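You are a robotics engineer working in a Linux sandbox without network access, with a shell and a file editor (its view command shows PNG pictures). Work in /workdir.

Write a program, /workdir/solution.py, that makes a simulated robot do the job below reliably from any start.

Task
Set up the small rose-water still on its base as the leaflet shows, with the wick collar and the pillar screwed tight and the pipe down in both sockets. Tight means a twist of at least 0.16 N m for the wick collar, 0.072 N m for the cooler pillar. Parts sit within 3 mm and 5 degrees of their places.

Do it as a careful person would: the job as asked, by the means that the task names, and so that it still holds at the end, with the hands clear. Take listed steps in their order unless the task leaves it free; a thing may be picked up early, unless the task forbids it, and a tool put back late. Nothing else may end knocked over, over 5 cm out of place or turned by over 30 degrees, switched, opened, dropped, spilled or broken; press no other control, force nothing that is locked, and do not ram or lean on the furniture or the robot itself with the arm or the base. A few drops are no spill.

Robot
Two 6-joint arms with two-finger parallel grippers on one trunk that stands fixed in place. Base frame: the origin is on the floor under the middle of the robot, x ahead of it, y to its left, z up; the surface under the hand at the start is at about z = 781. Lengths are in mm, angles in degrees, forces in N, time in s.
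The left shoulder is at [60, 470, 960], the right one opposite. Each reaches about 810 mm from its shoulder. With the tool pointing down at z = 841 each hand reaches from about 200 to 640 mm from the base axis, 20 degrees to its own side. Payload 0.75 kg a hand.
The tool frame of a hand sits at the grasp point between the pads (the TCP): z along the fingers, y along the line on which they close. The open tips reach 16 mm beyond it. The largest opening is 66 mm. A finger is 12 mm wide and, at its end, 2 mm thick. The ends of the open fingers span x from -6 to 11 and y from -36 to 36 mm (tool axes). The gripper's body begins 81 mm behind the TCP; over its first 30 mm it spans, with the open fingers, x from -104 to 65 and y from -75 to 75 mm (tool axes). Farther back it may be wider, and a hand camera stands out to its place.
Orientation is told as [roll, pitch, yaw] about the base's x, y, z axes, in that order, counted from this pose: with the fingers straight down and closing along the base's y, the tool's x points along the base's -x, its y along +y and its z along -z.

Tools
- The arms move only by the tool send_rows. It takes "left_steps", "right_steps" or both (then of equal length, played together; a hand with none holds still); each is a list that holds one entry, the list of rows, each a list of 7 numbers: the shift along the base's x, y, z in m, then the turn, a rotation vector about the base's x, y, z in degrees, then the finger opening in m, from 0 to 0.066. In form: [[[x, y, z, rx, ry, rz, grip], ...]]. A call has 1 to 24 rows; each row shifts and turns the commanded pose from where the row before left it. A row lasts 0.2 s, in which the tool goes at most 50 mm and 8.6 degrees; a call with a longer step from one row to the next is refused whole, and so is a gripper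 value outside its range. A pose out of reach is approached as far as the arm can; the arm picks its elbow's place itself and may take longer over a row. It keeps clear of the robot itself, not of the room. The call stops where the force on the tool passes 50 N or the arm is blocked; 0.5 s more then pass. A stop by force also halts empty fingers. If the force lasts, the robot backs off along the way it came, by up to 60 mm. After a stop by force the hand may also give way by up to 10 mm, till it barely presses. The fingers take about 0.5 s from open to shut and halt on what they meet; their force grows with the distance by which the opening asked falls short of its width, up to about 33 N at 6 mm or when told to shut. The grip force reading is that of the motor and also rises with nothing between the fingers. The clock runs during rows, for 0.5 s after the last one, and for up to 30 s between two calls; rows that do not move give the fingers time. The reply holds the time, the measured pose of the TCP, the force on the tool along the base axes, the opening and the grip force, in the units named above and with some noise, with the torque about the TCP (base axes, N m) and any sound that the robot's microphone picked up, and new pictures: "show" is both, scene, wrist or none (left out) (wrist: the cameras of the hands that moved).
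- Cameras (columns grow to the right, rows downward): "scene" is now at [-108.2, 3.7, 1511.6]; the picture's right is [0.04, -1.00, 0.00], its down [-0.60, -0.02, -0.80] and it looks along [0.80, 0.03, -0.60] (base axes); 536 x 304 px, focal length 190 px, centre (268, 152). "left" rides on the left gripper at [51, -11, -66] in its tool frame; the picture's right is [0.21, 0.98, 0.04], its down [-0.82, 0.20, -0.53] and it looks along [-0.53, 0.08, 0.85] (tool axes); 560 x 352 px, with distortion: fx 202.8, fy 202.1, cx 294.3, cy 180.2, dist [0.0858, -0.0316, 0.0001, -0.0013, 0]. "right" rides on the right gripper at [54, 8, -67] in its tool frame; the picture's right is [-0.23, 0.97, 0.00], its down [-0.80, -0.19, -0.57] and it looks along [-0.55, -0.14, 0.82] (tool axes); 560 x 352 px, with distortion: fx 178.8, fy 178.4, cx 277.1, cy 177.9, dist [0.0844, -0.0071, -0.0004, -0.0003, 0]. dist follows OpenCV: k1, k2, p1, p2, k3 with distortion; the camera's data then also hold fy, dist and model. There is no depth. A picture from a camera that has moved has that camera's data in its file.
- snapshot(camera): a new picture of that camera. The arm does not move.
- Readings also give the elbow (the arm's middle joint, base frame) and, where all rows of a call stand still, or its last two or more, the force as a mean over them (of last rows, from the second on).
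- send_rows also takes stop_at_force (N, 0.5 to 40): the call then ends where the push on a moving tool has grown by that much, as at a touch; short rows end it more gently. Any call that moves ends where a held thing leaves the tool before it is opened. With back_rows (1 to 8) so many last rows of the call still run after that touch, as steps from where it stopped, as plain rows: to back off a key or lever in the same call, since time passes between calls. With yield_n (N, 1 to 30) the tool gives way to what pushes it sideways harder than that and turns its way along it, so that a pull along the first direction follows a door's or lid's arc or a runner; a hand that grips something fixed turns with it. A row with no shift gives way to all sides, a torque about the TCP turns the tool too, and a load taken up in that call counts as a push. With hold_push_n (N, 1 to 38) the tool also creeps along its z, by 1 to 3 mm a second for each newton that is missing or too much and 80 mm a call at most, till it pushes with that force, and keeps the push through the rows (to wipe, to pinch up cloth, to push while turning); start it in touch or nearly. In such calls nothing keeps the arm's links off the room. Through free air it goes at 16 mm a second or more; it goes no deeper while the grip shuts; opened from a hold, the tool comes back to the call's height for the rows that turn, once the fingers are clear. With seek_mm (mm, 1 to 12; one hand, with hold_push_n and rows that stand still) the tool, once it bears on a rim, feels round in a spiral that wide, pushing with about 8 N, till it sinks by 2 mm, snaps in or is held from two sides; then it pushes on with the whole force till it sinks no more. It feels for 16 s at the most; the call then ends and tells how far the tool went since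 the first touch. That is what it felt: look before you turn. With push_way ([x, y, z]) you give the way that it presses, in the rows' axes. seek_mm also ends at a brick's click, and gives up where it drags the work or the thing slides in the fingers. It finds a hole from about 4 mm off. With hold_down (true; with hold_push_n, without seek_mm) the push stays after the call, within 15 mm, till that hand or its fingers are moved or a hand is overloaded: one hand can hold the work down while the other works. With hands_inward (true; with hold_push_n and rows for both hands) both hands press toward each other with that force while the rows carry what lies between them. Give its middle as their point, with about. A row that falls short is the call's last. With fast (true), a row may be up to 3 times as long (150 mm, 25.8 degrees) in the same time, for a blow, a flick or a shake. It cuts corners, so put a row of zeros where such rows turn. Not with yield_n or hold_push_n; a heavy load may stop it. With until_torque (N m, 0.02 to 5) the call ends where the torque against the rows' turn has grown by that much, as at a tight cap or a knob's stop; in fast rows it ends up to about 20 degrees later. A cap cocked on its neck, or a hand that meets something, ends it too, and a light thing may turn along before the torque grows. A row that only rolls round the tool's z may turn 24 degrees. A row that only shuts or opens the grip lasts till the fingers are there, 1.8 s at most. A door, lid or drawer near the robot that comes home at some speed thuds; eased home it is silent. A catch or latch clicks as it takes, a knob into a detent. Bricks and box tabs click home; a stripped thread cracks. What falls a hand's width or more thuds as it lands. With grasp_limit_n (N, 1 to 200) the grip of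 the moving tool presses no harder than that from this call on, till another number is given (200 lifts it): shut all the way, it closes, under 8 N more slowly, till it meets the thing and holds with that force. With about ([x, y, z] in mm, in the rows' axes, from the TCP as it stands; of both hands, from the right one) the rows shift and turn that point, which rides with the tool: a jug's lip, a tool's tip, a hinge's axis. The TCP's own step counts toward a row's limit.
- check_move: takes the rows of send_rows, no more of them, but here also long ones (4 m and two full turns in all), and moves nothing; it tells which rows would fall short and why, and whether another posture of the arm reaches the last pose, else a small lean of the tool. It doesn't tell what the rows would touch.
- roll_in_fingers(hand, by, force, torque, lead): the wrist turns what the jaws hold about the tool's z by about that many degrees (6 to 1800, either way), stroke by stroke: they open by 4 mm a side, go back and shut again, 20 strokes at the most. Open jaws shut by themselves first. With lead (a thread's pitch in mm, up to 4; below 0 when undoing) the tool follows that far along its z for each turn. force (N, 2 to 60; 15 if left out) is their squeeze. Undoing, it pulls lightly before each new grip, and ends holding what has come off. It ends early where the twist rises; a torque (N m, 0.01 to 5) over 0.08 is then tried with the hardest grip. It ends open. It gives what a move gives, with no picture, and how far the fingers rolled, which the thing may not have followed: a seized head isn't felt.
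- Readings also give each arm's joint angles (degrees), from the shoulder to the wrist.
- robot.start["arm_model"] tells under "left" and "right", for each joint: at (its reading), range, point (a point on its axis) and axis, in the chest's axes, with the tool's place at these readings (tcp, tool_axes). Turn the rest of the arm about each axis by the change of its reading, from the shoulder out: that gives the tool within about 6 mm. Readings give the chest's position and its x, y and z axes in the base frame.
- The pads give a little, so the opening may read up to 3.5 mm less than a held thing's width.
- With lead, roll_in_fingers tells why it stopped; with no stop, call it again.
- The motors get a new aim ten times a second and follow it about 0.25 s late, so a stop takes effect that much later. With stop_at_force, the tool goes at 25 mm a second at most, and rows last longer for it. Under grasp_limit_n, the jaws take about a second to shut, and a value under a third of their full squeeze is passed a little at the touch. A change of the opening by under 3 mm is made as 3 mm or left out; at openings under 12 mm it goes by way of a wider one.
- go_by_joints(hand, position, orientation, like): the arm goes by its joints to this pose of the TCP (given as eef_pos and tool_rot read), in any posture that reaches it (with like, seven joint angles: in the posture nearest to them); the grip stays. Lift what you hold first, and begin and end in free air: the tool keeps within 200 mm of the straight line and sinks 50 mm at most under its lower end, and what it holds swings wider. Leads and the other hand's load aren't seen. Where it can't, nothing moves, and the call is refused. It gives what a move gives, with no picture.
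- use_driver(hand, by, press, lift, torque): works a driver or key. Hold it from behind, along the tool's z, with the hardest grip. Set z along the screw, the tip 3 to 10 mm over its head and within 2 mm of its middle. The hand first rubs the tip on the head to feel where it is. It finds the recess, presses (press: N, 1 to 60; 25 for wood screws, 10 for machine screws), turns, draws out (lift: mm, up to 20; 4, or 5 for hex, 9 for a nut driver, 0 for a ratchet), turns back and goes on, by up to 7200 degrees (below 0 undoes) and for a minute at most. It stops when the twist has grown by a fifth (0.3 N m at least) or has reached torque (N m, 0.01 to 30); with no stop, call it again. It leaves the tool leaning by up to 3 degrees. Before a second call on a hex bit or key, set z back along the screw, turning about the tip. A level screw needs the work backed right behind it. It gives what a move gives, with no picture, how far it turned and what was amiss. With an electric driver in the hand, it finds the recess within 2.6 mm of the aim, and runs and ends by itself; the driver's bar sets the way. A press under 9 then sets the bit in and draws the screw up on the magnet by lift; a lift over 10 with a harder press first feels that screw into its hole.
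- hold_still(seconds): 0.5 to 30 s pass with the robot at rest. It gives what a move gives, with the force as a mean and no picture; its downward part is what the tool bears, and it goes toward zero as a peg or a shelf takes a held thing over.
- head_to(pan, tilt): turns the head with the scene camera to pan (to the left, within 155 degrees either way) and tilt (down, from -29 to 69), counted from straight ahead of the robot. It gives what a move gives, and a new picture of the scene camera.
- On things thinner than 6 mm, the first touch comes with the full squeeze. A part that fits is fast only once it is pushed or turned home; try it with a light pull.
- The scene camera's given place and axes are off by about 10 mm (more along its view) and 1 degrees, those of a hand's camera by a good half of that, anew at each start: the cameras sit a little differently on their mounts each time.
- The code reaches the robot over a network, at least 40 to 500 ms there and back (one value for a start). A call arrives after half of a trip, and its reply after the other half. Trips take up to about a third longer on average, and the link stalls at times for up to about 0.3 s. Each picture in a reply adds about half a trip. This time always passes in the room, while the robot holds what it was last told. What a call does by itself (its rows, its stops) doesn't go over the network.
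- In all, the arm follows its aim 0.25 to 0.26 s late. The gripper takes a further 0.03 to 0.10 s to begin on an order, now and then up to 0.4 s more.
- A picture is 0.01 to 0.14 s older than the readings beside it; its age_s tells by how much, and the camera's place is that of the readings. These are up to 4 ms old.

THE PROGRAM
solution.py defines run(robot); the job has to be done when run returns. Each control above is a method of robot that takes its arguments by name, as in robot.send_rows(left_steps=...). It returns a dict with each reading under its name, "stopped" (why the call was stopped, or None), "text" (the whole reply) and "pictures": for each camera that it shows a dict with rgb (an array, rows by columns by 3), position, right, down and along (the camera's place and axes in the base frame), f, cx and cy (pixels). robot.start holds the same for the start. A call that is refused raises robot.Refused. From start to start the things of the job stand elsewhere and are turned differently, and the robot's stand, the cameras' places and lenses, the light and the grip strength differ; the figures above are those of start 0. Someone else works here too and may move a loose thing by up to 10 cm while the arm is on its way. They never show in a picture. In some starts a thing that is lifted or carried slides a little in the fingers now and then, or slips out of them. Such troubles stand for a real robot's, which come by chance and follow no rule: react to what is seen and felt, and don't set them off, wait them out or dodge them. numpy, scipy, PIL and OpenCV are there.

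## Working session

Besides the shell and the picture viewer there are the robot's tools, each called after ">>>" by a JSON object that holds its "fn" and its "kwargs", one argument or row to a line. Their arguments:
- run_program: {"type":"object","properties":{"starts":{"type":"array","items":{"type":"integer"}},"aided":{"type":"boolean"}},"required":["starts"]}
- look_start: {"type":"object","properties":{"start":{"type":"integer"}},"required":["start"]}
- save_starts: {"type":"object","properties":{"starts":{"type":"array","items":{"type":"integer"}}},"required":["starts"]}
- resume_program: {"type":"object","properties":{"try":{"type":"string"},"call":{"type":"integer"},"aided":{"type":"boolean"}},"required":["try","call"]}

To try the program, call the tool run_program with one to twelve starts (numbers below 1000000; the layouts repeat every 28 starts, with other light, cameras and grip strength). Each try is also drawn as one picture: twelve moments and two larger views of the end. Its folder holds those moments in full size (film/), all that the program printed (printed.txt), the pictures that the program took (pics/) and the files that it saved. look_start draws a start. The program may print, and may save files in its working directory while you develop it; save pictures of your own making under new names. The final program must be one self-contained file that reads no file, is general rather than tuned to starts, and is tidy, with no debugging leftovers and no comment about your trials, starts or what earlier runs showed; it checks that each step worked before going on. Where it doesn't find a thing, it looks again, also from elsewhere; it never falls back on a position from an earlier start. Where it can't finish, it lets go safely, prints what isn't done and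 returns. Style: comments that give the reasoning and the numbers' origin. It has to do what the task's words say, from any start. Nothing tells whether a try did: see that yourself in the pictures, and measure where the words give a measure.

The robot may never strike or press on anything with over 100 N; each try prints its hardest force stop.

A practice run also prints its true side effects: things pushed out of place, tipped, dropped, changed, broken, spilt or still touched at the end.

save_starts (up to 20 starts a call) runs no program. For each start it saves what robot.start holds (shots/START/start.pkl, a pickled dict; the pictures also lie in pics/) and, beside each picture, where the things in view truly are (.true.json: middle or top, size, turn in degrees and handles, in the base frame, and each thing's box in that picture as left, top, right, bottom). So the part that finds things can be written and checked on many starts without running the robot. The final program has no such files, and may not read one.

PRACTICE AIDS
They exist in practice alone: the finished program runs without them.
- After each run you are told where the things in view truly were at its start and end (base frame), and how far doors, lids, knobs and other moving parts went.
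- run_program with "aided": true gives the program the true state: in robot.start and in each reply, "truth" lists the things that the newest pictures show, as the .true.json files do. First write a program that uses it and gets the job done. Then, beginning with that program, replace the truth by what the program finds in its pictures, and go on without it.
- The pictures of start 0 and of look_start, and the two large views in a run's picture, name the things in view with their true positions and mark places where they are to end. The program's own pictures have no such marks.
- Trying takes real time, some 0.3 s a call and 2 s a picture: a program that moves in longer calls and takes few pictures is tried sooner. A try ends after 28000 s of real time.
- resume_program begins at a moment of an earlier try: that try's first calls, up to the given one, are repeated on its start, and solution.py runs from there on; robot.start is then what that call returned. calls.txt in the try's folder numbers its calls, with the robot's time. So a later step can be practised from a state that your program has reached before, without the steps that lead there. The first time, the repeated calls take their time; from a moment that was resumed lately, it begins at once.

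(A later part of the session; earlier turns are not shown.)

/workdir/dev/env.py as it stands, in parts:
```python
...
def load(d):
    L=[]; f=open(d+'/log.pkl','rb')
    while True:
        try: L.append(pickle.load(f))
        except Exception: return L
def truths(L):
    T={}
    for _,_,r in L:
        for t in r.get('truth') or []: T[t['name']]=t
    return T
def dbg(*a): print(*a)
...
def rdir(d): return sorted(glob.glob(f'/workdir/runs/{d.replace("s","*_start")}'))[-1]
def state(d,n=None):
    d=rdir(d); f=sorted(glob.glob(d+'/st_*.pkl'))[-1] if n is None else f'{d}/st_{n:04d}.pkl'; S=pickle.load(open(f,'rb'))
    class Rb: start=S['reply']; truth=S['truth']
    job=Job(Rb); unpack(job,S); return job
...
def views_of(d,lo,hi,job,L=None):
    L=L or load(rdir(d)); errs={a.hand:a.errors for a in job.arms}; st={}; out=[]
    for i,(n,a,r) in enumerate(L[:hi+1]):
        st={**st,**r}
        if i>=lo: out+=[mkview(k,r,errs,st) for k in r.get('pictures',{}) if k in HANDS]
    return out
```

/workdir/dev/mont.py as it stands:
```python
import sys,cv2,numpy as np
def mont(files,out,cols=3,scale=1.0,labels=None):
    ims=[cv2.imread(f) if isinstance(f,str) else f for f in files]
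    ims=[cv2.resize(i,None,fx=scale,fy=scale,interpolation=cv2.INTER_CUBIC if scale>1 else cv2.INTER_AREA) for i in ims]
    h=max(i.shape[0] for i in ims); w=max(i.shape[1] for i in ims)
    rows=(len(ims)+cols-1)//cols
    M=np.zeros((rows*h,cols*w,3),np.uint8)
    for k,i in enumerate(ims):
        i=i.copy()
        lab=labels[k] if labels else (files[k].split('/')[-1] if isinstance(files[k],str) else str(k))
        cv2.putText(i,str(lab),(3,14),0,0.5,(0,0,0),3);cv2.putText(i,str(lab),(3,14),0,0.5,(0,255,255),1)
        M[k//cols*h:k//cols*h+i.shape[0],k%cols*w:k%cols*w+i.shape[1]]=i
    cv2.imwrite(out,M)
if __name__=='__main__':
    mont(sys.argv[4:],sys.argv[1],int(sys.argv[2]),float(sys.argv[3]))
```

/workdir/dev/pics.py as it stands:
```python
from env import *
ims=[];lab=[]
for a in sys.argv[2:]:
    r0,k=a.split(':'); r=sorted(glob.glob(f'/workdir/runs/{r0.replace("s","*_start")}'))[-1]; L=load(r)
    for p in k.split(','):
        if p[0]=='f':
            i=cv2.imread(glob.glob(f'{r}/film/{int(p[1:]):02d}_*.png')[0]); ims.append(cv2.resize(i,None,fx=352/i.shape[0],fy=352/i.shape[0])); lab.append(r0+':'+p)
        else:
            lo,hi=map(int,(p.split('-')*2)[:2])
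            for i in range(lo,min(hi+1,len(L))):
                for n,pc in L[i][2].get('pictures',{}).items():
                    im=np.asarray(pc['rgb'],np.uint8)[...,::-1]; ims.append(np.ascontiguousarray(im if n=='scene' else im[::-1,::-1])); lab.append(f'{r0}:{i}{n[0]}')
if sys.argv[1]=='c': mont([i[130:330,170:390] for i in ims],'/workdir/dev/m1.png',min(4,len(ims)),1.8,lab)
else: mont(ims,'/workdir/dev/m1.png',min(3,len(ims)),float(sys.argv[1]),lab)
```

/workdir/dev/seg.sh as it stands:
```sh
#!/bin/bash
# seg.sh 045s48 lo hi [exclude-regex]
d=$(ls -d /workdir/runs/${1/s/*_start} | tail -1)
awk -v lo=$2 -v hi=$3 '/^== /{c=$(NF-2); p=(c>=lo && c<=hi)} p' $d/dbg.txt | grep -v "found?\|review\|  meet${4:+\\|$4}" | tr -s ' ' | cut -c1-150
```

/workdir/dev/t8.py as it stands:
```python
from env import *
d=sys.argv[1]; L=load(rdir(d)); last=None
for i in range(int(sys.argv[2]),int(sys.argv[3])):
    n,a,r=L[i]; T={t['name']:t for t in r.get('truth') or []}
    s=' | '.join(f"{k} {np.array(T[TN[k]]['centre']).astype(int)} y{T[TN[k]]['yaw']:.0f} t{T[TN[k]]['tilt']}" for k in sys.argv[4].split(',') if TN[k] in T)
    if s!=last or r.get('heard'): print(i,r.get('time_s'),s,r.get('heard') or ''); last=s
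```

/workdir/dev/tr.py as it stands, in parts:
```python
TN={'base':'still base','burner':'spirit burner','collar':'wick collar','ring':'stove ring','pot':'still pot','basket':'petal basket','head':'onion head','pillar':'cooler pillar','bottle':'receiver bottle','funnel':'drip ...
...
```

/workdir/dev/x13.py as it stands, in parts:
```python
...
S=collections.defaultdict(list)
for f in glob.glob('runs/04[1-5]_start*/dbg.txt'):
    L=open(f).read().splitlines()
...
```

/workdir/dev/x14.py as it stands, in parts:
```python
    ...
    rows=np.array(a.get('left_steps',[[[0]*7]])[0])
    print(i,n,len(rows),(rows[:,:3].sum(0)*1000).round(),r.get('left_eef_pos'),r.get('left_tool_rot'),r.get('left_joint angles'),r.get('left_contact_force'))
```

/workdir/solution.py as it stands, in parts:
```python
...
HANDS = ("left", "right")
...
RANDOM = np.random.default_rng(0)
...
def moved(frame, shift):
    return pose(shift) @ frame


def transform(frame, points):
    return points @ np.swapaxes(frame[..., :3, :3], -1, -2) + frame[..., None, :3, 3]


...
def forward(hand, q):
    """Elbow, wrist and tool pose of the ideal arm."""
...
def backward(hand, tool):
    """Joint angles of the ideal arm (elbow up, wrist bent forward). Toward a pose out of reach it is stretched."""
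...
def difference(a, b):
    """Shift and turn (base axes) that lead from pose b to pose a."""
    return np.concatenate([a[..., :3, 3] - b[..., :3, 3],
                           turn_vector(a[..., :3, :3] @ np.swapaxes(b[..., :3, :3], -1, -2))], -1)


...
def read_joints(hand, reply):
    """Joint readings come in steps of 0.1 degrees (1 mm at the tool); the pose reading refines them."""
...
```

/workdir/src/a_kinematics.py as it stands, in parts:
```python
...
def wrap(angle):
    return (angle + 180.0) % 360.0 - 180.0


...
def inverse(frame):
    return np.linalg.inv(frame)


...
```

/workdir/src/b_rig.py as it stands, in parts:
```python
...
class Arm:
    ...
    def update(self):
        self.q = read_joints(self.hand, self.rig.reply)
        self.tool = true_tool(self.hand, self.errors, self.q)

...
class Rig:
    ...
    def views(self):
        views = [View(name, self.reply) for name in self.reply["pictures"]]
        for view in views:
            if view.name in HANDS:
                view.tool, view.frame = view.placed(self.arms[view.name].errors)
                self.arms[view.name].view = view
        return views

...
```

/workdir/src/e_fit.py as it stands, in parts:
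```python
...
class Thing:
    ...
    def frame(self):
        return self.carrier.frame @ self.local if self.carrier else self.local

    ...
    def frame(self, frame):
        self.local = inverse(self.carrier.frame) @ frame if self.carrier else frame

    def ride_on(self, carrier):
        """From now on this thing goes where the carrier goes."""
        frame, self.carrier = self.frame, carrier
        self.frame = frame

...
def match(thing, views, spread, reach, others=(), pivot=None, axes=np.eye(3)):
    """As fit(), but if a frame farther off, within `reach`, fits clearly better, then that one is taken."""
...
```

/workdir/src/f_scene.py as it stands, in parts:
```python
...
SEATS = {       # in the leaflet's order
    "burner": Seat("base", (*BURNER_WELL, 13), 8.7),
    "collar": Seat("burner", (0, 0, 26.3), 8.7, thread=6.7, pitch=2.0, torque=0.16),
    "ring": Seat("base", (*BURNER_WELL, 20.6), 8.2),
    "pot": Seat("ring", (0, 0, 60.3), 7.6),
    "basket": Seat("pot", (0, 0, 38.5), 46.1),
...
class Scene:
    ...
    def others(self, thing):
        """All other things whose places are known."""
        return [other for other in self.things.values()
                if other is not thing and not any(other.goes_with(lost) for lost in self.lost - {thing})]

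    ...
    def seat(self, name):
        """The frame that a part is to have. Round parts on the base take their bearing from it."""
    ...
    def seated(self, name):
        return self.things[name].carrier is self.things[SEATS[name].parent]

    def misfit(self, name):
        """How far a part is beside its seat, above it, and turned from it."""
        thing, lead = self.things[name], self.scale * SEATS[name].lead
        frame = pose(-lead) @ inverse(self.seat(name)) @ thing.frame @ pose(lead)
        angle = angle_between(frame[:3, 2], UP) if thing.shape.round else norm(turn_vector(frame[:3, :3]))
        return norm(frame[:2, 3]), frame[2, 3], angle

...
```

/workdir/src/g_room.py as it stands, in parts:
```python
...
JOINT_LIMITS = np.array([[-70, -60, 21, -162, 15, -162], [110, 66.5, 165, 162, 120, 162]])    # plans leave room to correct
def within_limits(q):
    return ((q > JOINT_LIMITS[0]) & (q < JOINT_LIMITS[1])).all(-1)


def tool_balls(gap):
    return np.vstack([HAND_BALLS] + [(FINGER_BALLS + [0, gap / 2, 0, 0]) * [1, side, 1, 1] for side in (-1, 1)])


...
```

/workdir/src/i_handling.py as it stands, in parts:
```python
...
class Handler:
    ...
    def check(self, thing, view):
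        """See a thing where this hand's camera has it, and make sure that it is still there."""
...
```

```bash
cd /workdir/dev && cat > x15.py <<'E'
from env import *
d=sys.argv[1]; L=load(rdir(d)); last=None; T={}
for i in range(int(sys.argv[2]),min(len(L),int(sys.argv[3]))):
    n,a,r=L[i]; t={t['name']:t for t in r.get('truth') or []}; T.update(t)
    if 'time_s' in r: now=r['time_s']
    if TN['head'] in t and all(TN[k] in T for k in ('base','ring','pot','basket')):
        c=lambda k:np.array(T[TN[k]]['centre'])
        s=f"base {c('base')[:2]} y{T[TN['base']]['yaw']:.0f} "+' | '.join(f"{k} {(c(k)-c(p)).astype(int)} y{T[TN[k]]['yaw']:.0f} t{T[TN[k]]['tilt']}" for k,p in (('ring','base'),('pot','ring'),('head','pot')))
        if s!=last: print(i,now,s); last=s
    if r.get('heard'): print(i,now,r['heard'])
E
python3 x15.py 046s104 545 863 | awk 'NR%2==0 || /thud/' | tail -22; python3 x15.py 042s23 540 660 | tail -12; ls ../runs | grep "^03[4-8]" | tr '\n' ' '; sed -n 855,862p ../runs/046_start104/calls.txt | cut -c1-200
```

```text
559 911.7 base [538.  80.] y-72 ring [-22  67  37] y-122 t0 | pot [ 1  0 68] y4 t0 | head [ 0 -1 83] y4 t1
561 913.4 base [538.  80.] y-72 ring [-22  67  37] y-122 t0 | pot [ 1  0 68] y4 t0 | head [ 1  0 83] y4 t1
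564 916.2 base [538.  80.] y-72 ring [-22  67  37] y-122 t0 | pot [ 1  0 68] y4 t0 | head [ 0  0 81] y4 t1
566 918.4 base [538.  80.] y-72 ring [-21  67  37] y-122 t0 | pot [ 0  0 68] y4 t0 | head [ 0 -1 76] y4 t1
568 920.1 base [538.  80.] y-72 ring [-21  67  37] y-122 t0 | pot [ 0  0 68] y4 t0 | head [ 0 -1 72] y4 t1
616 1037.3 base [539.  80.] y-71 ring [-22  67  37] y-122 t0 | pot [ 0  0 68] y4 t0 | head [ 1 -1 72] y4 t0
654 1087.9 base [538.  79.] y-72 ring [-21  67  37] y-122 t0 | pot [ 0  0 68] y4 t0 | head [ 0  0 72] y4 t0
662 1097.7 base [539.  79.] y-72 ring [-22  67  37] y-122 t0 | pot [ 0  0 68] y4 t0 | head [ 1  0 72] y4 t0
671 1108.5 base [539.  79.] y-72 ring [-22  67  37] y-122 t0 | pot [ 0  0 68] y4 t0 | head [ 1  0 72] y4 t0
686 1126.3 base [539.  79.] y-71 ring [-22  67  37] y-122 t0 | pot [ 0  0 68] y4 t0 | head [ 1  0 72] y4 t0
706 1149.2 base [540.  79.] y-71 ring [-22  66  37] y-122 t0 | pot [ 0  0 68] y5 t0 | head [ 1  0 72] y4 t0
729 1176.6 base [540.  78.] y-71 ring [-23  67  37] y-122 t0 | pot [ 1  0 68] y4 t0 | head [ 0  0 72] y4 t0
736 1185.2 base [540.  78.] y-71 ring [-22  67  37] y-122 t0 | pot [ 0  0 68] y4 t0 | head [ 1  0 72] y4 t0
765 1222.5 base [540.  78.] y-71 ring [-22  66  37] y-122 t0 | pot [ 0  0 68] y4 t0 | head [ 1  1 72] y4 t0
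793 1256.8 base [541.  77.] y-71 ring [-23  67  37] y-122 t0 | pot [ 0  0 68] y5 t0 | head [ 1  1 72] y4 t0
827 1297.4 base [541.  77.] y-71 ring [-23  67  37] y-122 t0 | pot [ 0  0 68] y5 t0 | head [ 1  0 72] y4 t0
845 1318.5 base [540.  77.] y-71 ring [-22  67  37] y-122 t0 | pot [ 0 -1 68] y4 t0 | head [ 1  1 72] y4 t0
859 1335.9 base [541.  77.] y-71 ring [-23  66  37] y-129 t0 | pot [215 192   2] y12 t90 | head [-501 -415 -165] y101 t78
859 1335.9 thud
860 1337.1 base [541.  77.] y-71 ring [-23  66  37] y-129 t0 | pot [213 193   2] y21 t79 | head [  403 -1466  -794] y-65 t98
860 1337.1 thud, thud, thud
861 1342.5 base [541.  77.] y-71 ring [-23  66  37] y-129 t0 | pot [194 189   2] y23 t80 | head [ 1227 -1560  -801] y18 t120
540 1032.6 base [546. -64.] y-90 ring [ 0 71 37] y-157 t0 | pot [ 0  1 69] y-61 t0 | head [ 1  0 72] y-32 t0
578 1103.7 base [545. -65.] y-90 ring [ 1 72 37] y-157 t0 | pot [ 0  1 69] y-61 t0 | head [ 1 -1 72] y-32 t0
609 1160.3 base [546. -65.] y-90 ring [ 0 72 37] y-157 t0 | pot [ 0  1 69] y-61 t0 | head [ 1 -1 72] y-32 t0
613 1166.0 base [545. -65.] y-90 ring [ 0 72 37] y-157 t0 | pot [ 1  0 69] y-61 t0 | head [ 0  0 72] y-32 t0
627 1188.1 base [545. -65.] y-90 ring [ 0 72 37] y-157 t0 | pot [ 1  1 69] y-61 t0 | head [ 0 -1 72] y-32 t0
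637 1204.8 base [545. -65.] y-90 ring [ 0 72 37] y-157 t0 | pot [ 1  0 69] y-61 t0 | head [ 0  0 72] y-32 t0
644 1217.7 base [544. -65.] y-90 ring [ 1 72 37] y-157 t0 | pot [ 1  0 69] y-61 t0 | head [ 0  0 72] y-32 t0
646 1220.8 base [545. -65.] y-90 ring [ 0 72 37] y-157 t0 | pot [ 1  0 69] y-61 t0 | head [ 0  0 72] y-32 t0
657 1239.2 base [545. -65.] y-90 ring [-1 71 37] y-159 t0 | pot [-2  1 73] y-61 t20 | head [ 407 -105  -97] y-47 t120
657 1239.2 thud
658 1240.7 base [545. -65.] y-90 ring [-1 71 37] y-159 t0 | pot [-2  1 73] y-61 t20 | head [ 406 -102  -97] y-44 t120
034_start1 034_start13 034_start18 034_start3 034_start4 034_start9 035_start1 036_start1 037_start1 038_start1 855 1330.6 s snapshot
856 1331.7 s send_rows
857 1333.3 s send_rows
858 1334.6 s send_rows
859 1335.9 s send_rows
860 1337.1 s send_rows
861 1342.5 s send_rows
862 1343.5 s go_by_joints
```

```bash
cd /workdir/dev && cat > x16.py <<'E'
from env import *
out=[]
for d in sorted(glob.glob('/workdir/runs/0[3-9]*_start*')):
    if not os.path.exists(d+'/dbg.txt'): continue
    m=[int(l.split()[-3]) for l in open(d+'/dbg.txt') if l.startswith('== tighten pillar') or l.startswith('== seat pillar')]
    if not m or not os.path.exists(d+f'/st_{m[0]:04d}.pkl'): continue
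    T=pickle.load(open(d+f'/st_{m[0]:04d}.pkl','rb'))['truth']
    y=lambda k:T[TN[k]]['yaw']
    out.append((os.path.basename(d).replace('_start','s'),int(wrap(y('head')-y('pot'))),int(wrap(y('basket')-y('pot'))),int(wrap(y('basket')-y('head'))),int(wrap(y('pot')-y('ring')))))
print(len(out))
for k,nm in enumerate(['head-pot','basket-pot','basket-head','pot-ring'],1):
    print(nm,[(o[0],o[k]) for o in out if abs((o[k]+15)%30-15)<=2])
print([o for o in out if o[0] in('046s104','042s23','034s1')])
E
python3 x16.py; python3 pics.py 1.0 046s104:552-562 >/dev/null
```

```text
60
head-pot [('034s1', -180), ('034s9', -62), ('039s13', -32), ('041s11', -28), ('041s16', 178), ('041s20', 29), ('042s16', 148), ('042s19', 91), ('042s23', 29), ('045s42', 92), ('045s45', -59), ('045s49', -88), ('046s101', -58), ('046s104', 0), ('046s106', 119), ('046s108', -2)]
basket-pot [('032s0', -2), ('040s20', 122), ('041s11', -90), ('042s1', 122), ('045s42', 59), ('046s109', 122)]
basket-head [('034s4', -119), ('040s14', 90), ('041s11', -62), ('041s12', 30), ('042s10', 179), ('043s31', -29), ('046s103', 32), ('046s107', -58)]
pot-ring [('034s4', -180), ('034s9', -58), ('039s13', -28), ('040s20', 121), ('041s14', -88), ('043s52', -61), ('043s55', -90), ('045s72', 88), ('046s101', -90)]
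[('034s1', -180, 131, -49, 158), ('042s23', 29, -23, -52, 96), ('046s104', 0, 130, 130, 126)]
```

View /workdir/dev/m1.png

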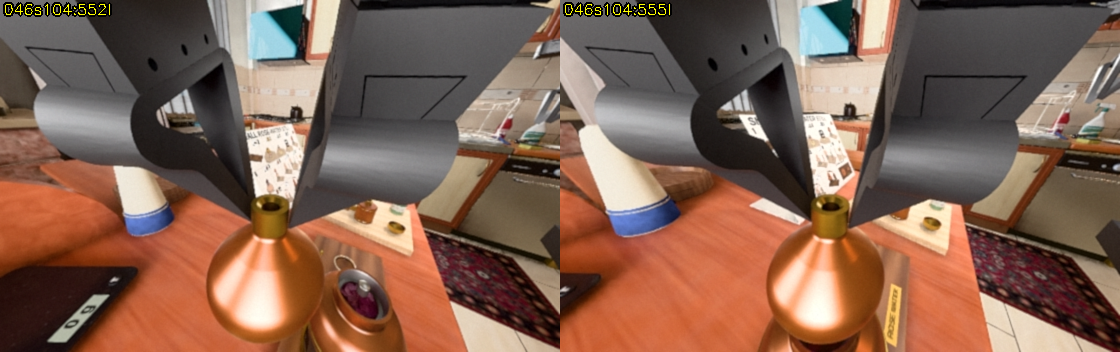

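```bash
cd /workdir; python3 dev/summ.py 046 105 102 109 | cut -c1-420 | grep -v "tighten\|end@" | head -24; cat dev/t10.py; grep -n "sight\|spot" runs/046_start10[2679]/dbg.txt | cut -d: -f3- | cut -c1-110
```

```text
  [seat collar@52] approach [-0.6 -1.5 -3.3 -0.3 0.3 -0.1] [-1.4, -3.0, 2.2]; 
  [seat bottle@677] 2 descents; 
  [seat funnel@744] check base 0.21 78 [ 0.5 -0.5 0.1 0. 0. -0.1]; FAIL funnel the base is not where it was 762; 
  [seat funnel@789] route 0.73 [4. 3.3]; check base 0.06 78 [ 0.2 -0.4 0.1 0. 0. 0.1]; FAIL funnel the base is not where it was 795; 
  [seat funnel@822] check funnel 0.66 399 [-2.8 5.5 -1. -0.3 -0.4 -0.9]; inhand funnel 0.0 0 [ 0. -0. 0. 0. -0. -0.]; inhand funnel 0.0 0 [ 0. -0. 0. 0. -0. -0.]; 
  [seat drum@898] approach [ 0.5 -0.9 2. 0.4 0.6 -0.6] [-0.2, 1.0, 3.6]; 13 descents; 
  [seat pipe@995] check pipe 0.7 415 [-6.7 -0.3 -3.2 0.5 1.5 -0.9]; 9 descents;
  [seat collar@47] verify collar 0.44 554 [2.8 5.8 1. ]; 
  [seat bottle@732] check bottle 0.64 650 [ 0.6 -2.3 -6.4 1. 0.5 -0. ]; 2 descents; 
  [seat drum@831] approach [ 1.5 -1.5 1.4 -0. -0.5 -0.4] [5.5, -5.9, 7.7]; 18 descents; 
  [seat pipe@924] FAIL pipe a pose was out of reach 927; 
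  [seat pipe@976] FAIL pipe a pose was out of reach 977; 
  [seat pipe@1021] FAIL pipe a pose was out of reach 1023; 
  [seat pipe@1070] FAIL pipe a pose was out of reach 1072; 
  [seat pipe@1121] FAIL pipe a pose was out of reach 1122; 
  [seat pipe@1168] FAIL pipe a pose was out of reach 1169; 
  [seat burner@263] 2 descents; 
  [seat basket@398] verify basket 0.37 571 [0.1 0.1 0.4]; 
  [seat drum@846] 16 descents; 
  [seat pipe@915] route 0.0 [4. 4.]; FAIL pipe the left arm has no free way 945; 
  [seat pipe@973] route 0.0 [4. 4.]; FAIL pipe the left arm has no free way 993; 
  [seat pipe@1021] route 0.67 [4. 4.]; route 0.56 [4. 4.]; route 0.67 [4. 4.]; verify pipe 0.64 729 [ 2.9 -0. 3. ]; 9 descents; 
from env import *
import env
job=state(sys.argv[1],int(sys.argv[2])); sc=job.scene; th=sc.things[sys.argv[3]]
print(th.middle.round(),th.frame[:3,2].round(2),'table',sc.table.round(),'seat',sc.seat(th.name)[:3,3].round(), [(o.name,(o.middle-th.middle).round()) for o in sc.others(th) if norm(o.middle-th.middle)<150])
seat,lift=sc.seat(th.name),sc.scale*SEATS[th.name].depth+45
H=Holds(th)
for a in job.arms:
    room=Room(sc,a,th,PARKED); take=H.costs_at(room,th.frame,40)+H.cost; put=hold_for(seat,lift)(H,room)+H.cost
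    for nm,c in(('take',take),('put',put)):
        o=np.argsort(c)[:4]; print(a.hand,nm,np.isfinite(c).sum(),[(round(c[k]),round(H.widths[k]),round(angle_between(H.tools[k,:3,2],-UP))) for k in o if np.isfinite(c[k])])
try: plan_passage(sc,job.arms,th,hold_for(seat,lift))
except Failure as f: print(f)
sightings [ 71  34 136  98 211 122 133 113 206 150 241 156 278 174  94  89   6   8 154  27 178  74 192]
   sight pillar 0.7 1262 [-0.9  0.7 -0.3 -0.7  0.8  0.1]
   spot [148, 147, 172] off [  0.8   0.   28.9   0.2   0.8 -79.6]
   sight funnel 0.64 1241 [-0.2  2.8 -1.1  0.9  2.7  1.3]
   sight funnel 0.64 1074 [0.4 0.1 0.9 0.3 1.6 0. ]
   spot [140, 178, 166] off [ -1.6  -0.8  33.3   1.9   1.1 -99.7]
   sight drum 0.7 3346 [-0.6  0.8  0.2  1.7 -1.7  1.4]
   sight drum 0.59 1880 [ 2.1 -0.3  0.2 -0.9  0.4 -0.6]
   spot [192, 144, 269] off [-1.1 -0.3 44.8  0.8  1.1 -0.2]
   sight pipe 0.56 1642 [-1.2  2.1  1.5  1.6 -0.9  4.3]
   sight pipe 0.59 1290 [-0.9  1.7  1.4  0.7  1.6  0.2]
   spot [155, 182, 173] off [ 3.   2.7 32.6  2.7 -1.2 -1.3]
   sight pipe 0.58 1653 [-2.9  0.1  0.4  2.6 -1.   3.6]
sightings [172   8 231  63 219  68 224  66 267  57 236 163 286 135 147  80  71  21 138  13 240  90 153]
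   sight burner 0.41 986 [ 0.9  0.3 -1.5 -1.9  1.2  0. ]
   sight burner 0.4 1297 [-1.1 -0.9 -2.  -0.7  0.3 -0. ]
   sight burner 0.4 1788 [ 1.  -0.1 -1.1 -1.5  0.7 -0. ]
   spot [273, 195, 227, 292, 179] off [ -0.1   4.   12.5   0.6   0.2 -40.6]
   sight pillar 0.58 963 [ 0.3 -0.7  0.7  0.1 -0.1 -0. ]
   spot [232, 304, 239] off [  0.5   1.9  28.    0.3   0.1 144.7]
   sight drum 0.48 1893 [ 0.4 -1.3 -0.5  1.3  0.4 -1. ]
   spot [275, 199, 208] off [-0.1 -2.  42.2 -0.7  1.5  0.1]
   sight drum 0.52 1363 [-0.1  0.1  0.2  0.   0.1 -0.9]
   spot [273, 194, 251] off [ 0.1  2.5 42.6  1.  -0.9 -1.5]
   sight pipe 0.56 1604 [ 0.8 -0.3 -2.1 -0.1  0.8 -1.1]
   sight pipe 0.65 938 [ 1.   1.8 -0.9 -0.6 -1.4 -0.7]
   spot [123, 148, 195] off [ 0.6 -2.  31.8  1.1 -1.2 -0.3]
   sight pipe 0.56 1168 [ 0.7  0.3 -2.3 -0.2  0.4 -0.1]
sightings [ 63  17 122  65 157  45 207  56 211  46 182 106 284 107 154  70  51   0 126  20 217  33 176]
   sight ring 0.66 1690 [-0.5  1.2  2.6  0.5 -1.1 -0.1]
   spot [152, 190, 219] off [  -1.5    0.9   23.9   -0.4    1.5 -175.4]
   sight pillar 0.67 895 [ 1.6  0.9  1.4 -0.4  0.9 -0. ]
   spot [203, 310, 276] off [  0.3   2.   27.8  -0.6   1.  140.4]
   sight drum 0.63 2221 [-0.9 -0.6  1.4  0.6  0.3  0.2]
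   spot [176, 279, 181] off [ 2.5 -0.5 43.  -0.3  0.2 -0.2]
   sight pipe 0.63 1996 [-0.9  1.3  0.3 -0.2  0.4 -0.1]
   sight pipe 0.65 969 [ 0.1  1.4 -0.1 -1.  -0.2  0.1]
   spot [131, 148, 215] off [-1.5 -0.2 27.7  0.5 -1.  -0.1]
   sight pipe 0.63 1554 [ 0.7  0.6 -0.5  0.3 -3.5 -0.5]
sightings [ 57  51 154 170 215 145 160 224 176 258 314 247 365 284 132 144   4   0  79  17 192 111 222]
   sight burner 0.42 1657 [-0.1 -0.3 -1.4 -3.5  1.4 -0.1]
   sight burner 0.45 2406 [ 0.3 -0.4 -1.  -4.1  2.4 -0. ]
   spot [214, 180, 156, 151] off [  1.4  -3.2  12.9  -3.4  -6.8 -24.1]
   sight pillar 0.67 1165 [ 0.8  2.1  1.  -0.1  0.3  0. ]
   spot [210, 199, 288] off [ -0.3  -0.3  29.2   0.2   0.1 -10.6]
   sight drum 0.6 2511 [-2.7  1.4  1.7 -0.2 -0.3 -1.3]
   spot [213, 206, 193] off [ 1.6 -1.2 44.5 -0.9  0.2 -1.7]
   sight pipe 0.59 1679 [ 0.7  2.1 -1.  -1.   1.1 -0.5]
   sight pipe 0.62 1586 [-0.1  2.3 -0.6 -0.6 -1.  -0.8]
   sight pipe 0.64 1703 [-1.7  1.2 -0.4 -0.3 -0.6 -0.7]
   sight pipe 0.6 1206 [ 0.3  1.3 -0.7 -0.   0.  -1.5]
   spot [190, 177, 184] off [-1.4 -0.7 29.9 -0.3 -0.2 -2.2]
   sight pipe 0.69 1599 [-0.9  1.8 -1.9 -0.4 -1.4  0.3]
```

```bash
cd /workdir && grep "FINAL" runs/046_start1{02,03,06,07,08,09,10}/dbg.txt | grep "pipe\|drum\|head" | cut -c10-90; dev/seg.sh 046s109 1021 1100 | cut -c1-130 | tail -42; cd dev; python3 - <<'E'
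from env import *
L=load(rdir('046s105'))
for i in (925,926,927,977):
    n,a,r=L[i]; print(i,n,r['left_joint angles'],r['left_eef_pos'],r['left_tool_rot'],r['text'][:420].replace('\n',' ') if 'reach' in r['text'] else '')
E
python3 t10.py 046s105 924 pipe
```

```text
start102/dbg.txt:FINAL head [-1.7 -0.8 -0.6] yaw -133 tilt 0 base 468,12,94
start102/dbg.txt:FINAL drum [-2.1 -0.1 -0.4] yaw -2 tilt 2 base 468,12,94
start102/dbg.txt:FINAL pipe [-1.6 -1.6 -1.2] yaw 0 tilt 2 base 468,12,94
start103/dbg.txt:FINAL head [-1.1 -0.2  0. ] yaw 18 tilt 0 base 558,-18,-66
start103/dbg.txt:FINAL drum [-0.8  0.   0.1] yaw 0 tilt 2 base 558,-18,-66
start103/dbg.txt:FINAL pipe [-0.5 -1.8 -0.5] yaw -1 tilt 2 base 558,-18,-66
start106/dbg.txt:FINAL head [-1.6 -0.7 -0.1] yaw 16 tilt 0 base 569,-47,-85
start106/dbg.txt:FINAL drum [-1.4  0.  -0.6] yaw -1 tilt 2 base 569,-47,-85
start106/dbg.txt:FINAL pipe [-1.4 -1.7 -1.7] yaw 0 tilt 1 base 569,-47,-85
start107/dbg.txt:FINAL head [0.3 0.3 0.2] yaw 59 tilt 0 base 540,-61,-93
start107/dbg.txt:FINAL drum [ 0.  -0.8 -0. ] yaw -1 tilt 2 base 540,-61,-93
start107/dbg.txt:FINAL pipe [-0.3 -1.5 -0.8] yaw -1 tilt 3 base 540,-61,-93
start108/dbg.txt:FINAL head [-1.1  0.7  0.6] yaw -59 tilt 0 base 515,-22,-105
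start108/dbg.txt:FINAL drum [-0.7 -0.6  0.3] yaw -2 tilt 2 base 515,-22,-105
start108/dbg.txt:FINAL pipe [-0.9 -1.8 -0.6] yaw -1 tilt 2 base 515,-22,-105
start109/dbg.txt:FINAL head [-0.5  1.6  0.3] yaw -109 tilt 0 base 542,36,-77
start109/dbg.txt:FINAL drum [-0.3  0.9 -0.3] yaw 0 tilt 2 base 542,36,-77
start109/dbg.txt:FINAL pipe [-0.8 -2.  -0.5] yaw -2 tilt 6 base 542,36,-77
start110/dbg.txt:FINAL head [-1.7  1.5 -0.1] yaw 99 tilt 0 base 498,-19,-109
start110/dbg.txt:FINAL drum [-0.6  0.5 -0.6] yaw -2 tilt 2 base 498,-19,-109
start110/dbg.txt:FINAL pipe [-1.7 -0.6 -0.7] yaw -1 tilt 2 base 498,-19,-109
 above 5 [1.5 1.9] 0.5 [7.6, 13.9, 1.4]
 above 3.5 [0.1 2.7] 0.2 [10.1, 16.1, -1.2]
 TRUE 1056 pipe [-1.1 1.1 19.5] yaw -1 tilt 1 base 542,36,-77
 pivot [-0.2 0. -0. 0. -0.5 -0. ]
 down [ 1. 17.8] [10.0, 16.9, 1.9]
 pivot [-0.2 0.1 -0. 0. -0.4 -0. ]
 down [ 0.5 14.6] [3.7, 8.1, 0.8]
 pivot [-0.2 -0. -0. 0. -0.5 -0. ]
 down [1. 9.5] [8.4, 14.3, -0.7]
 pivot [-0.2 -0. -0.1 -0. -0.4 0. ]
 down [0.6 6.9] [10.6, 16.2, 0.6]
 pivot [-0.3 0. -0. 0. -0.8 -0. ]
 down [0.3 5.9] [5.4, 8.4, 1.1]
 pivot [-0.2 -0. -0.1 -0. -0.4 -0. ]
 down [0.1 5.6] [0.8, 2.5, 2.0]
 pivot [-0.3 -0. -0. 0. -0.6 -0. ]
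 down [0.7 4.1] [2.0, 7.0, 3.0]
 pivot [ 0. -0.1 -0.1 -0. 0. 0. ]
 down [0.9 1.8] [1.8, 4.9, 3.1]
 pivot [-0.3 0.1 -0. 0. -0.7 -0. ]
 down [0.8 0.1] [2.4, 6.6, 3.4]
 check base 0.66 2172 [-0.1 0.9 -1.4 0. -0.1 0.3]
 check base 0.62 1011 [ 0.5 0.4 0.2 0.1 0.1 -0.5]
 check base 0.74 1725 [-1.1 -0.4 -1. -0.1 0. 0.4]
 sight pipe 0.69 1599 [-0.9 1.8 -1.9 -0.4 -1.4 0.3]
 TRUE 1085 pipe [-1.1 1.1 0.5] yaw -1 tilt 0 base 542,36,-77
 check base 0.79 1175 [-1. 1.6 -0. 0. -0. -0.1]
 check base 0.79 1484 [ 0.9 -0.1 1.1 -0.1 -0.1 -0.1]
 verify pipe 0.64 729 [ 2.9 -0. 3. ]
 TRUE 1092 pipe [-0.8 -2. -0.5] yaw -2 tilt 6 base 542,36,-77
== end call 1094 t 1987.7
FINAL burner [ 0.2 0.4 -0.3] yaw -160 tilt 0 base 542,36,-77
FINAL collar dist-seat 0.2 yaw 54 tilt 0/0
FINAL ring [-0.8 0.6 -0.8] yaw 65 tilt 0 base 542,36,-77
FINAL pot [-0.8 0.6 0.1] yaw 15 tilt 0 base 542,36,-77
FINAL basket [-1.7 0.8 0.3] yaw 137 tilt 0 base 542,36,-77
FINAL head [-0.5 1.6 0.3] yaw -109 tilt 0 base 542,36,-77
FINAL pillar [-0. 0. -0.6] yaw -120 tilt 0 base 542,36,-77
FINAL bottle [-0.5 1.4 -1.3] yaw 166 tilt 0 base 542,36,-77
FINAL funnel [-0.7 0.4 -1.1] yaw 41 tilt 0 base 542,36,-77
FINAL drum [-0.3 0.9 -0.3] yaw 0 tilt 2 base 542,36,-77
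FINAL pipe [-0.8 -2. -0.5] yaw -2 tilt 6 base 542,36,-77
925 send_rows [-0.1, -22.2, 0.0, 99.3, -0.3, 85.3, 0.0] [354.7, 471.4, 1136.8] [0.2, -17.6, 0.1] 
926 send_rows [55.7, 12.4, 0.0, 105.9, -35.9, 95.2, -80.4] [322.1, 292.8, 964.4] [-33.5, 36.7, -155.2] 
927 send_rows [87.0, 36.6, 0.0, 105.7, -57.9, 101.3, -127.7] [241.5, 174.8, 895.6] [-80.5, -5.8, 124.6] time_s: 1443.8 left_eef_pos: [241.5, 174.8, 895.6] left_tool_rot: [-80.5, -5.8, 124.6] left_contact_force: [-1.4, 10.0, 2.7] left_ft_torque: [-0.16, 0.18, -0.04] left_finger_gap: 39.0 left_grip_force: 0.0 left_joint angles: [87.0, 36.6, 0.0, 105.7, -57.9, 101.3, -127.7] left_elbow: [72.0, 243.8, 1166.0] left hand out of reach, approached as far as the arm can: row 14 (row 14: the arm would meet the robot's body; shor
977 send_rows [85.1, 33.9, 0.0, 105.6, -62.0, 88.4, 45.8] [265.1, 142.2, 882.7] [70.8, 6.4, -66.4] time_s: 1545.7 left_eef_pos: [265.1, 142.2, 882.7] left_tool_rot: [70.8, 6.4, -66.4] left_contact_force: [1.1, -3.0, 3.9] left_ft_torque: [0.13, -0.07, 0.21] left_finger_gap: 38.0 left_grip_force: 0.1 left_joint angles: [85.1, 33.9, 0.0, 105.6, -62.0, 88.4, 45.8] left_elbow: [79.0, 254.0, 1175.9] left hand out of reach, approached as far as the arm can: row 19 (row 19: the arm would meet the robot's body; short by 6.
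[314. 197. 827.] [-0.  0.  1.] table 778.0 seat [479. -98. 981.] []
left take 2673 [(0, 18, 0), (0, 18, 5), (0, 18, 10), (0, 18, 10)]
left put 233 [(3, 18, 67), (3, 18, 63), (4, 18, 61), (4, 18, 74)]
right take 399 [(2, 18, 48), (2, 18, 45), (2, 18, 51), (2, 18, 48)]
right put 1473 [(1, 18, 31), (1, 18, 32), (1, 18, 33), (1, 18, 36)]
  meet 6.3 [377. 141. 971.] 10.0
pipe 34.9 [('left', 18, 81), ('right', 18, 38)]
```

```bash
cd /workdir; for f in runs/0{39,4?}_start*/dbg.txt; do grep -h "FINAL \(pipe\|head\|drum\)" $f | sed 's/FINAL //; s/ base.*//; s/yaw/y/; s/tilt/t/' | tr -s ' ' | tr '\n' ' ' | awk -v f=$(echo $f | cut -d/ -f2 | sed 's/_start/s/') '/pipe \[ ?-?[0-9]\.[0-9]? -?[0-9]\./{print $NF, f, $0}'; done | sort -n | awk '{c[$1]++; if($1>=3||$1==0) print} END{for(k in c) printf "%s:%d ",k,c[k]}' | cut -c1-140; cd dev; python3 t8.py 046s109 1083 1095 pipe,drum,head; python3 t10.py 046s101 $(grep "== seat funnel" ../runs/046_start101/dbg.txt | tail -1 | awk '{print $5}') funnel
```

```text
3 040s2 head [0.8 1.9 0.8] y 69 t 0 drum [ 0.5 -0.4 -0.6] y 0 t 2 pipe [ 0.6 -1.3 -0.1] y -2 t 3 
3 041s11 head [-0.2 3.8 0.2] y 113 t 0 drum [ 0. -0.2 -0. ] y 0 t 2 pipe [-0.4 0.1 -0.8] y -2 t 3 
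3 041s12 head [-1.2 -0.1 -0.2] y 58 t 0 drum [-1.4 -0.8 -1. ] y -2 t 2 pipe [-2.1 -2.2 -1. ] y -1 t 3 
3 042s19 head [-2. 0.3 0. ] y 22 t 0 drum [-0.3 -1.3 0.1] y -2 t 2 pipe [-1.8 -2.3 -0.5] y -2 t 3 
3 043s44 head [1.2 1.7 0.8] y -23 t 0 drum [ 1.3 -1.4 0.2] y 0 t 2 pipe [ 0.4 -1.8 -0.2] y -2 t 3 
3 045s42 head [-0.6 0.5 0.9] y 144 t 0 drum [-0.8 0.5 0.4] y 0 t 2 pipe [-1.3 -0.8 -0.7] y -1 t 3 
3 046s107 head [0.3 0.3 0.2] y 59 t 0 drum [ 0. -0.8 -0. ] y -1 t 2 pipe [-0.3 -1.5 -0.8] y -1 t 3 
6 046s109 head [-0.5 1.6 0.3] y -109 t 0 drum [-0.3 0.9 -0.3] y 0 t 2 pipe [-0.8 -2. -0.5] y -2 t 6 
1:7 2:28 3:7 6:1 
1083 None pipe [ 545   28 1028] y-78 t0 | drum [582 -49 957] y-78 t2 | head [527 109 988] y174 t0 
1086 1965.7 pipe [ 545   27 1029] y-78 t0 | drum [582 -49 957] y-78 t2 | head [527 108 988] y174 t0 
1087 1967.2 pipe [ 543   27 1027] y-78 t3 | drum [582 -49 957] y-77 t2 | head [527 108 988] y174 t0 
1088 1969.9 pipe [ 542   27 1027] y-79 t6 | drum [582 -49 957] y-77 t2 | head [527 108 988] y174 t0 
[701. 252. 803.] [-0.03 -0.9   0.42] table 787.0 seat [ 473. -124.  861.] []
left take 0 []
left put 1064 [(4, 42, 60), (4, 42, 60), (4, 42, 60), (4, 42, 60)]
right take 0 []
right put 3064 [(0, 42, 5), (0, 42, 5), (0, 42, 5), (0, 42, 5)]
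no hand can bring the funnel to its place
```

```bash
cd /workdir/dev && cat > x17.py <<'E'
# pipe verify accuracy
from env import *
import env; env.dbg=lambda *a:0
C=[]
for d in sorted(glob.glob('/workdir/runs/04*_start*')):
    if not os.path.exists(d+'/dbg.txt'): continue
    tx=open(d+'/dbg.txt').read().splitlines()
    e=[i for i,l in enumerate(tx) if l.startswith('== end')]
    if not e or not any('verify pipe' in l for l in tx[e[0]-4:e[0]]): continue
    n=int(tx[e[0]].split()[-3]); name=os.path.basename(d).replace('_start','s'); L=load(d); T=truths(L)
    job=state(name,n); sc=job.scene
    if not sc.seated('pipe'): continue
    rel=max(i for i in range(1,n) if L[i][0]=='send_rows' and any(v[0][-1][6]==0 for k,v in L[i][1].items() if k.endswith('steps')))
    h=[k[:-6] for k in L[rel][1] if k.endswith('steps')][0]
    rel=min(i for i in range(rel+1,n) if h+'_steps' in L[i][1])
    V=[v for v in views_of(name,rel,n,job,L)]
    tl=[[t['tilt'] for t in L[i][2].get('truth',[]) if t['name']==TN['pipe']] for i in (rel,rel+1,rel+2)]
    z=[[t['centre'][2] for t in L[i][2].get('truth',[]) if t['name']==TN['pipe']] for i in (rel,rel+2)]
    del L
    base,pipe=sc.things['base'],sc.things['pipe']; pipe.ride_on(None); views=[]
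    for v in V:
        b=base.frame
        with suppress(Failure): job.check(base,v)
        for w in views: w.frame=base.frame@inverse(b)@w.frame
        views.append(v)
    out=[]
    for sp in ([1,1,1.5,1.5,1.5,2],[.7,.7,1.5,5,1.5,2]):
        pipe.frame=sc.seat('pipe'); r=match(pipe,views,sp,[4,4,10,8,8,6] if sp[0]==1 else [2,2,3,9,2,2],sc.others(pipe),SEATS['pipe'].lead,pipe.frame[:3,:3])
        out.append(np.round([r[0],*sc.misfit('pipe')],1))
    print(name,len(V),sum(tl,[]),'drop',-np.diff(sum(z,[])),'true',T[TN['pipe']]['tilt'],*out,flush=True)
E
OMP_NUM_THREADS=2 timeout 570 python3 x17.py
```

```text
040s2 2 [3, 3, 3] drop [-0.] true 3 [ 0.7  1.6 -1.4  2.2] [ 0.7  1.5 -1.4  2.5]
040s24 2 [2, 2, 2] drop [-0.] true 2 [0.7 0.7 0.2 1.4] [0.7 0.7 0.2 1.6]
040s3 2 [3, 2, 2] drop [-0.] true 2 [ 0.6  0.6 -0.8  2. ] [0.6 1.  0.2 3.2]
040s5 2 [2, 2, 2] drop [-0.] true 2 [ 0.6  0.5 -0.   1.7] [0.6 0.3 0.  2.1]
041s11 2 [3, 3, 3] drop [-0.] true 3 [ 0.6  0.7 -0.   3. ] [0.6 0.5 0.2 3.6]
041s12 2 [3, 3, 3] drop [-0.] true 3 [ 0.7  0.2 -0.1  2.4] [ 0.7  0.1 -0.1  2.7]
041s14 2 [1, 1, 1] drop [-0.] true 1 [ 0.7  0.7 -0.5  0.7] [ 0.7  0.6 -0.5  0.7]
041s15 2 [2, 2, 2] drop [-0.] true 2 [ 0.7  0.5 -0.3  1.1] [ 0.7  0.3 -0.3  1.4]
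041s17 2 [2, 2, 2] drop [-0.] true 2 [0.7 1.5 1.  2.1] [0.7 1.1 1.4 2.9]
041s20 2 [3, 2, 2] drop [-0.] true 2 [0.7 1.1 0.3 2.2] [0.7 0.7 0.5 2.8]
041s21 2 [2, 2, 2] drop [-0.] true 2 [0.7 0.6 0.3 1.5] [0.7 0.6 0.3 1.8]
041s5 2 [2, 2, 2] drop [-0.] true 2 [ 0.7  0.5 -0.9  1.2] [ 0.6  0.3 -0.8  1.6]
041s6 2 [2, 2, 2] drop [-0.] true 2 [ 0.7  0.8 -1.6  1.1] [ 0.7  0.6 -1.5  1.1]
042s1 2 [2, 2, 2] drop [-0.] true 2 [ 0.6  0.8 -0.8  0.2] [ 0.6  0.6 -0.8  0.5]
042s10 2 [4, 2, 2] drop [-0.] true 2 [ 0.5  0.5 -0.4  1.5] [ 0.5  0.5 -0.4  1.5]
042s16 2 [2, 2, 2] drop [-0.] true 2 [0.7 1.1 0.6 1.3] [0.7 0.9 0.9 1.9]
042s19 2 [3, 3, 3] drop [-0.] true 3 [ 0.7  1.3 -0.8  2.9] [ 0.7  1.  -0.7  3.3]
042s2 2 [2, 2, 2] drop [-0.] true 2 [0.7 0.6 0.3 2.2] [0.7 0.1 0.4 3. ]
042s22 2 [2, 2, 2] drop [-0.] true 2 [ 0.7  0.7 -0.4  0.9] [ 0.7  0.5 -0.4  1.1]
042s25 2 [1, 1, 1] drop [-0.] true 1 [0.7 0.4 1.1 0.8] [0.7 0.3 1.2 0.8]
042s8 2 [1, 1, 1] drop [-0.] true 1 [ 0.7  0.4 -1.   1.1] [ 0.6  0.4 -1.1  1.1]
043s28 2 [2, 2, 2] drop [-0.] true 2 [ 0.7  0.5 -0.3  2. ] [ 0.7  0.6 -0.1  2.3]
043s31 2 [2, 2, 2] drop [-0.] true 2 [ 0.7  0.5 -0.6  1.5] [ 0.7  0.1 -0.5  1.9]
043s32 2 [2, 2, 2] drop [-0.] true 2 [0.6 0.5 0.2 2.1] [0.6 0.2 0.2 2.5]
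043s35 2 [1, 1, 1] drop [-0.] true 1 [ 0.7  0.7 -0.4  2.1] [ 0.7  0.6 -0.4  2.4]
043s37 2 [2, 2, 2] drop [-0.] true 2 [0.6 0.2 0.1 0.5] [0.6 0.2 0.1 0.5]
043s41 2 [1, 1, 1] drop [-0.] true 1 [0.8 0.3 0.3 1.5] [0.8 0.4 0.3 1.6]
043s44 2 [3, 3, 3] drop [-0.] true 3 [0.6 0.9 0.2 2.2] [0.6 0.1 0.4 3.1]
043s55 2 [2, 2, 2] drop [-0.] true 2 [ 0.6  0.5 -1.   1.9] [ 0.7  1.8 -0.1  4.8]
045s42 2 [3, 3, 3] drop [-0.] true 3 [ 0.3  0.7 -0.8  1.3] [ 0.6  0.9 -1.2  3.1]
045s45 2 [2, 2, 2] drop [-0.] true 2 [0.7 0.3 1.1 1.6] [0.7 0.2 1.1 1.9]
045s53 2 [2, 2, 2] drop [-0.] true 2 [ 0.5  0.6 -0.3  1.7] [ 0.5  0.2 -0.2  1.9]
045s72 2 [5, 2, 2] drop [-0.] true 2 [ 0.7  0.3 -0.4  0.7] [ 0.8  0.3 -0.4  0.7]
045s80 2 [2, 2, 2] drop [-0.] true 2 [ 0.6  2.4 -0.2  4.3] [ 0.6  1.6 -0.5  2. ]
046s102 2 [2, 2, 2] drop [-0.] true 2 [0.8 0.5 0.7 1. ] [0.8 0.3 0.7 1.3]
046s103 2 [3, 2, 2] drop [-0.] true 2 [0.7 0.5 0.7 1.9] [0.7 0.4 0.9 2.4]
046s106 2 [1, 1, 1] drop [-0.] true 1 [ 0.7  0.6 -0.2  1.2] [ 0.7  0.3 -0.1  1.4]
046s107 2 [3, 3, 3] drop [-0.] true 3 [ 0.7  0.9 -1.5  1.4] [ 0.7  0.5 -1.4  1.7]
046s108 2 [2, 2, 2] drop [-0.] true 2 [ 0.7  0.6 -1.1  1. ] [ 0.7  0.3 -1.1  1.3]
046s109 2 [3, 6, 6] drop [-0.] true 6 [ 0.6  2.9 -0.1  3.8] [ 0.6  1.4 -0.1  4.6]
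046s110 2 [2, 2, 2] drop [-0.] true 2 [ 0.6  1.2 -1.   1.4] [ 0.6  0.5 -1.   1.7]
```

```bash
cd /workdir && cat runs/04[1-6]*/printed.txt | grep "^Seated" | awk '$10>2.8 || $4>2.2' | sort | cut -c1-70; grep -h "would meet" -r runs/04*/calls.txt | head -3; dev/seg.sh 046s109 915 946 | cut -c1-120 | tail -12; sed -n 60,137p src/a_kinematics.py
```

```text
Seated the pipe: 2.9 mm aside, -0.0 mm up, 3.0 degrees off.
 check base 0.83 506 [-0. 2.1 1. -0.1 -0. 0.2]
 bearer head [ 0. 0.2 0. 0. 0. -0. ]
 bearer drum [ 0. 0. 0. 0. 0. -0.]
 inhand pipe 0.59 337 [-0.2 0.2 0.1 0.1 -0.2 -0.1]
 check base 0.82 508 [-0.3 -0.3 -0.2 -0. 0. -0.2]
 bearer head [-0. -0.1 -0. 0. 0. -0. ]
 bearer drum [-0. 0. 0. 0. 0. 0.]
 check base 0.63 1763 [ 0.4 0.6 -0.7 0. -0. 0.7]
 route 0.0 [4. 4.]
FAIL pipe the left arm has no free way 945
== recover pipe call 945 t 1542.8
 inhand pipe 0.69 338 [ 0.2 -0.1 0.1 0. 0.1 -0. ]
    rot[..., i, j] = -np.sin(a)
    return rot


def turn(vector):
    return Rotation.from_rotvec(np.array(vector, float), degrees=True).as_matrix()


def turn_vector(rot):
    return Rotation.from_matrix(np.array(rot)).as_rotvec(degrees=True)


def pose(pos=(0, 0, 0), rot=np.eye(3)):
    """4 x 4 transforms; positions and rotations may both come in batches."""
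    pos = np.asarray(pos, float)
    out = np.zeros(np.broadcast_shapes(pos.shape[:-1], rot.shape[:-2]) + (4, 4))
    out[..., :3, :3], out[..., :3, 3], out[..., 3, 3] = rot, pos, 1
    return out


def inverse(frame):
    return np.linalg.inv(frame)


def moved(frame, shift):
    return pose(shift) @ frame


def transform(frame, points):
    return points @ np.swapaxes(frame[..., :3, :3], -1, -2) + frame[..., None, :3, 3]


def shoulder(hand):
    return np.array([60.0, -470.0 * MIRROR[hand], 960.0])


def forward(hand, q):
    """Elbow, wrist and tool pose of the ideal arm."""
    q, m = np.asarray(q, float), MIRROR[hand]
    rot = about(2, m * q[..., 0]) @ about(1, q[..., 1])
    elbow = shoulder(hand) + rot @ UPPER_ARM
    rot = rot @ about(1, q[..., 2])
    wrist = elbow + FOREARM * rot[..., 2]
    rot = rot @ about(2, m * q[..., 3]) @ about(1, q[..., 4]) @ about(2, m * q[..., 5])
    return elbow, wrist, pose(wrist + WRIST_TO_TCP * rot[..., 2], rot)


def backward(hand, tool):
    """Joint angles of the ideal arm (elbow up, wrist bent forward). Toward a pose out of reach it is stretched."""
    m, upper = MIRROR[hand], norm(UPPER_ARM)
    w = tool[..., :3, 3] - WRIST_TO_TCP * tool[..., :3, 2] - shoulder(hand)
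    cosine = (norm(w) ** 2 - upper ** 2 - FOREARM ** 2) / (2 * upper * FOREARM)
    bend = np.arccos(np.clip(cosine, -1, 1))
    dog_leg = np.arctan2(UPPER_ARM[0], UPPER_ARM[2])
    q1 = heading(w)
    q2 = np.degrees(np.arctan2(norm(w[..., :2]), w[..., 2]) - dog_leg
                    - np.arctan2(FOREARM * np.sin(bend), upper + FOREARM * np.cos(bend)))
    q3 = np.degrees(bend + dog_leg)
    rest = np.swapaxes(about(2, q1) @ about(1, q2 + q3), -1, -2) @ tool[..., :3, :3]
    q4 = heading(rest[..., 2])
    q5 = np.degrees(np.arccos(np.clip(rest[..., 2, 2], -1, 1)))
    q6 = np.degrees(np.arctan2(rest[..., 2, 1], -rest[..., 2, 0]))
    return np.stack([m * q1, q2, q3, m * q4, q5, m * q6], -1)


# What separates an arm's readings from the truth, with the spread to be expected of each term:
# joint zeros (6), the camera on its bracket (shift 3, turn 3), the arm on the trunk (3 and 3).
ERROR_SPREAD = np.array([1, .5, .5, 3, 3, 3, 5, 5, 5, .4, .4, .4, 2.5, 2.5, 2.5, .3, .3, .3])


def mounting(hand, errors):
    return pose(shoulder(hand) + errors[12:15], turn(errors[15:18])) @ pose(-shoulder(hand))


def true_tool(hand, errors, q):
    return mounting(hand, errors) @ forward(hand, q + errors[:6])[2]
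```

```bash
cd /workdir && (cat src/a_*.py; sed -n '/^def ball_row/,/^def arm_balls/p' src/g_room.py | head -n -1; cat <<'E'
def run(robot):
    import pickle
    out=[]
    for hand in HANDS:
        q0=read_joints(hand,robot.start); n=0
        while n<170:
            q=RANDOM.uniform(*JOINT_LIMITS); T=forward(hand,q)[2]; B=transform(T,tool_balls(66)[:,:3])
            if not(800<B[:,2].min()<1200 and 210<B[:,0].min()<260 and abs(T[1,3])<620): continue
            tools=moved(T,np.outer(np.arange(0,170,10.),[-1,0,0]))
            if not within_limits(backward(hand,tools)).all(): continue
            F=np.vstack([forward(hand,np.linspace(q0,q,7))[2],tools[1:]]); d=difference(F[1:],F[:-1])
            try: r=robot.check_move(**{hand+'_steps':[np.c_[d[:,:3]/1000,d[:,3:],np.full(len(d),.066)].tolist()]})
            except robot.Refused as e: print(e); continue
            out.append((hand,F[1:],r['text'])); n+=1
    pickle.dump(out,open('probe.pkl','wb')); print([o[2][:300] for o in out if 'body' in o[2]][:2])
E
) > solution.py
```

```text
(no output)
```

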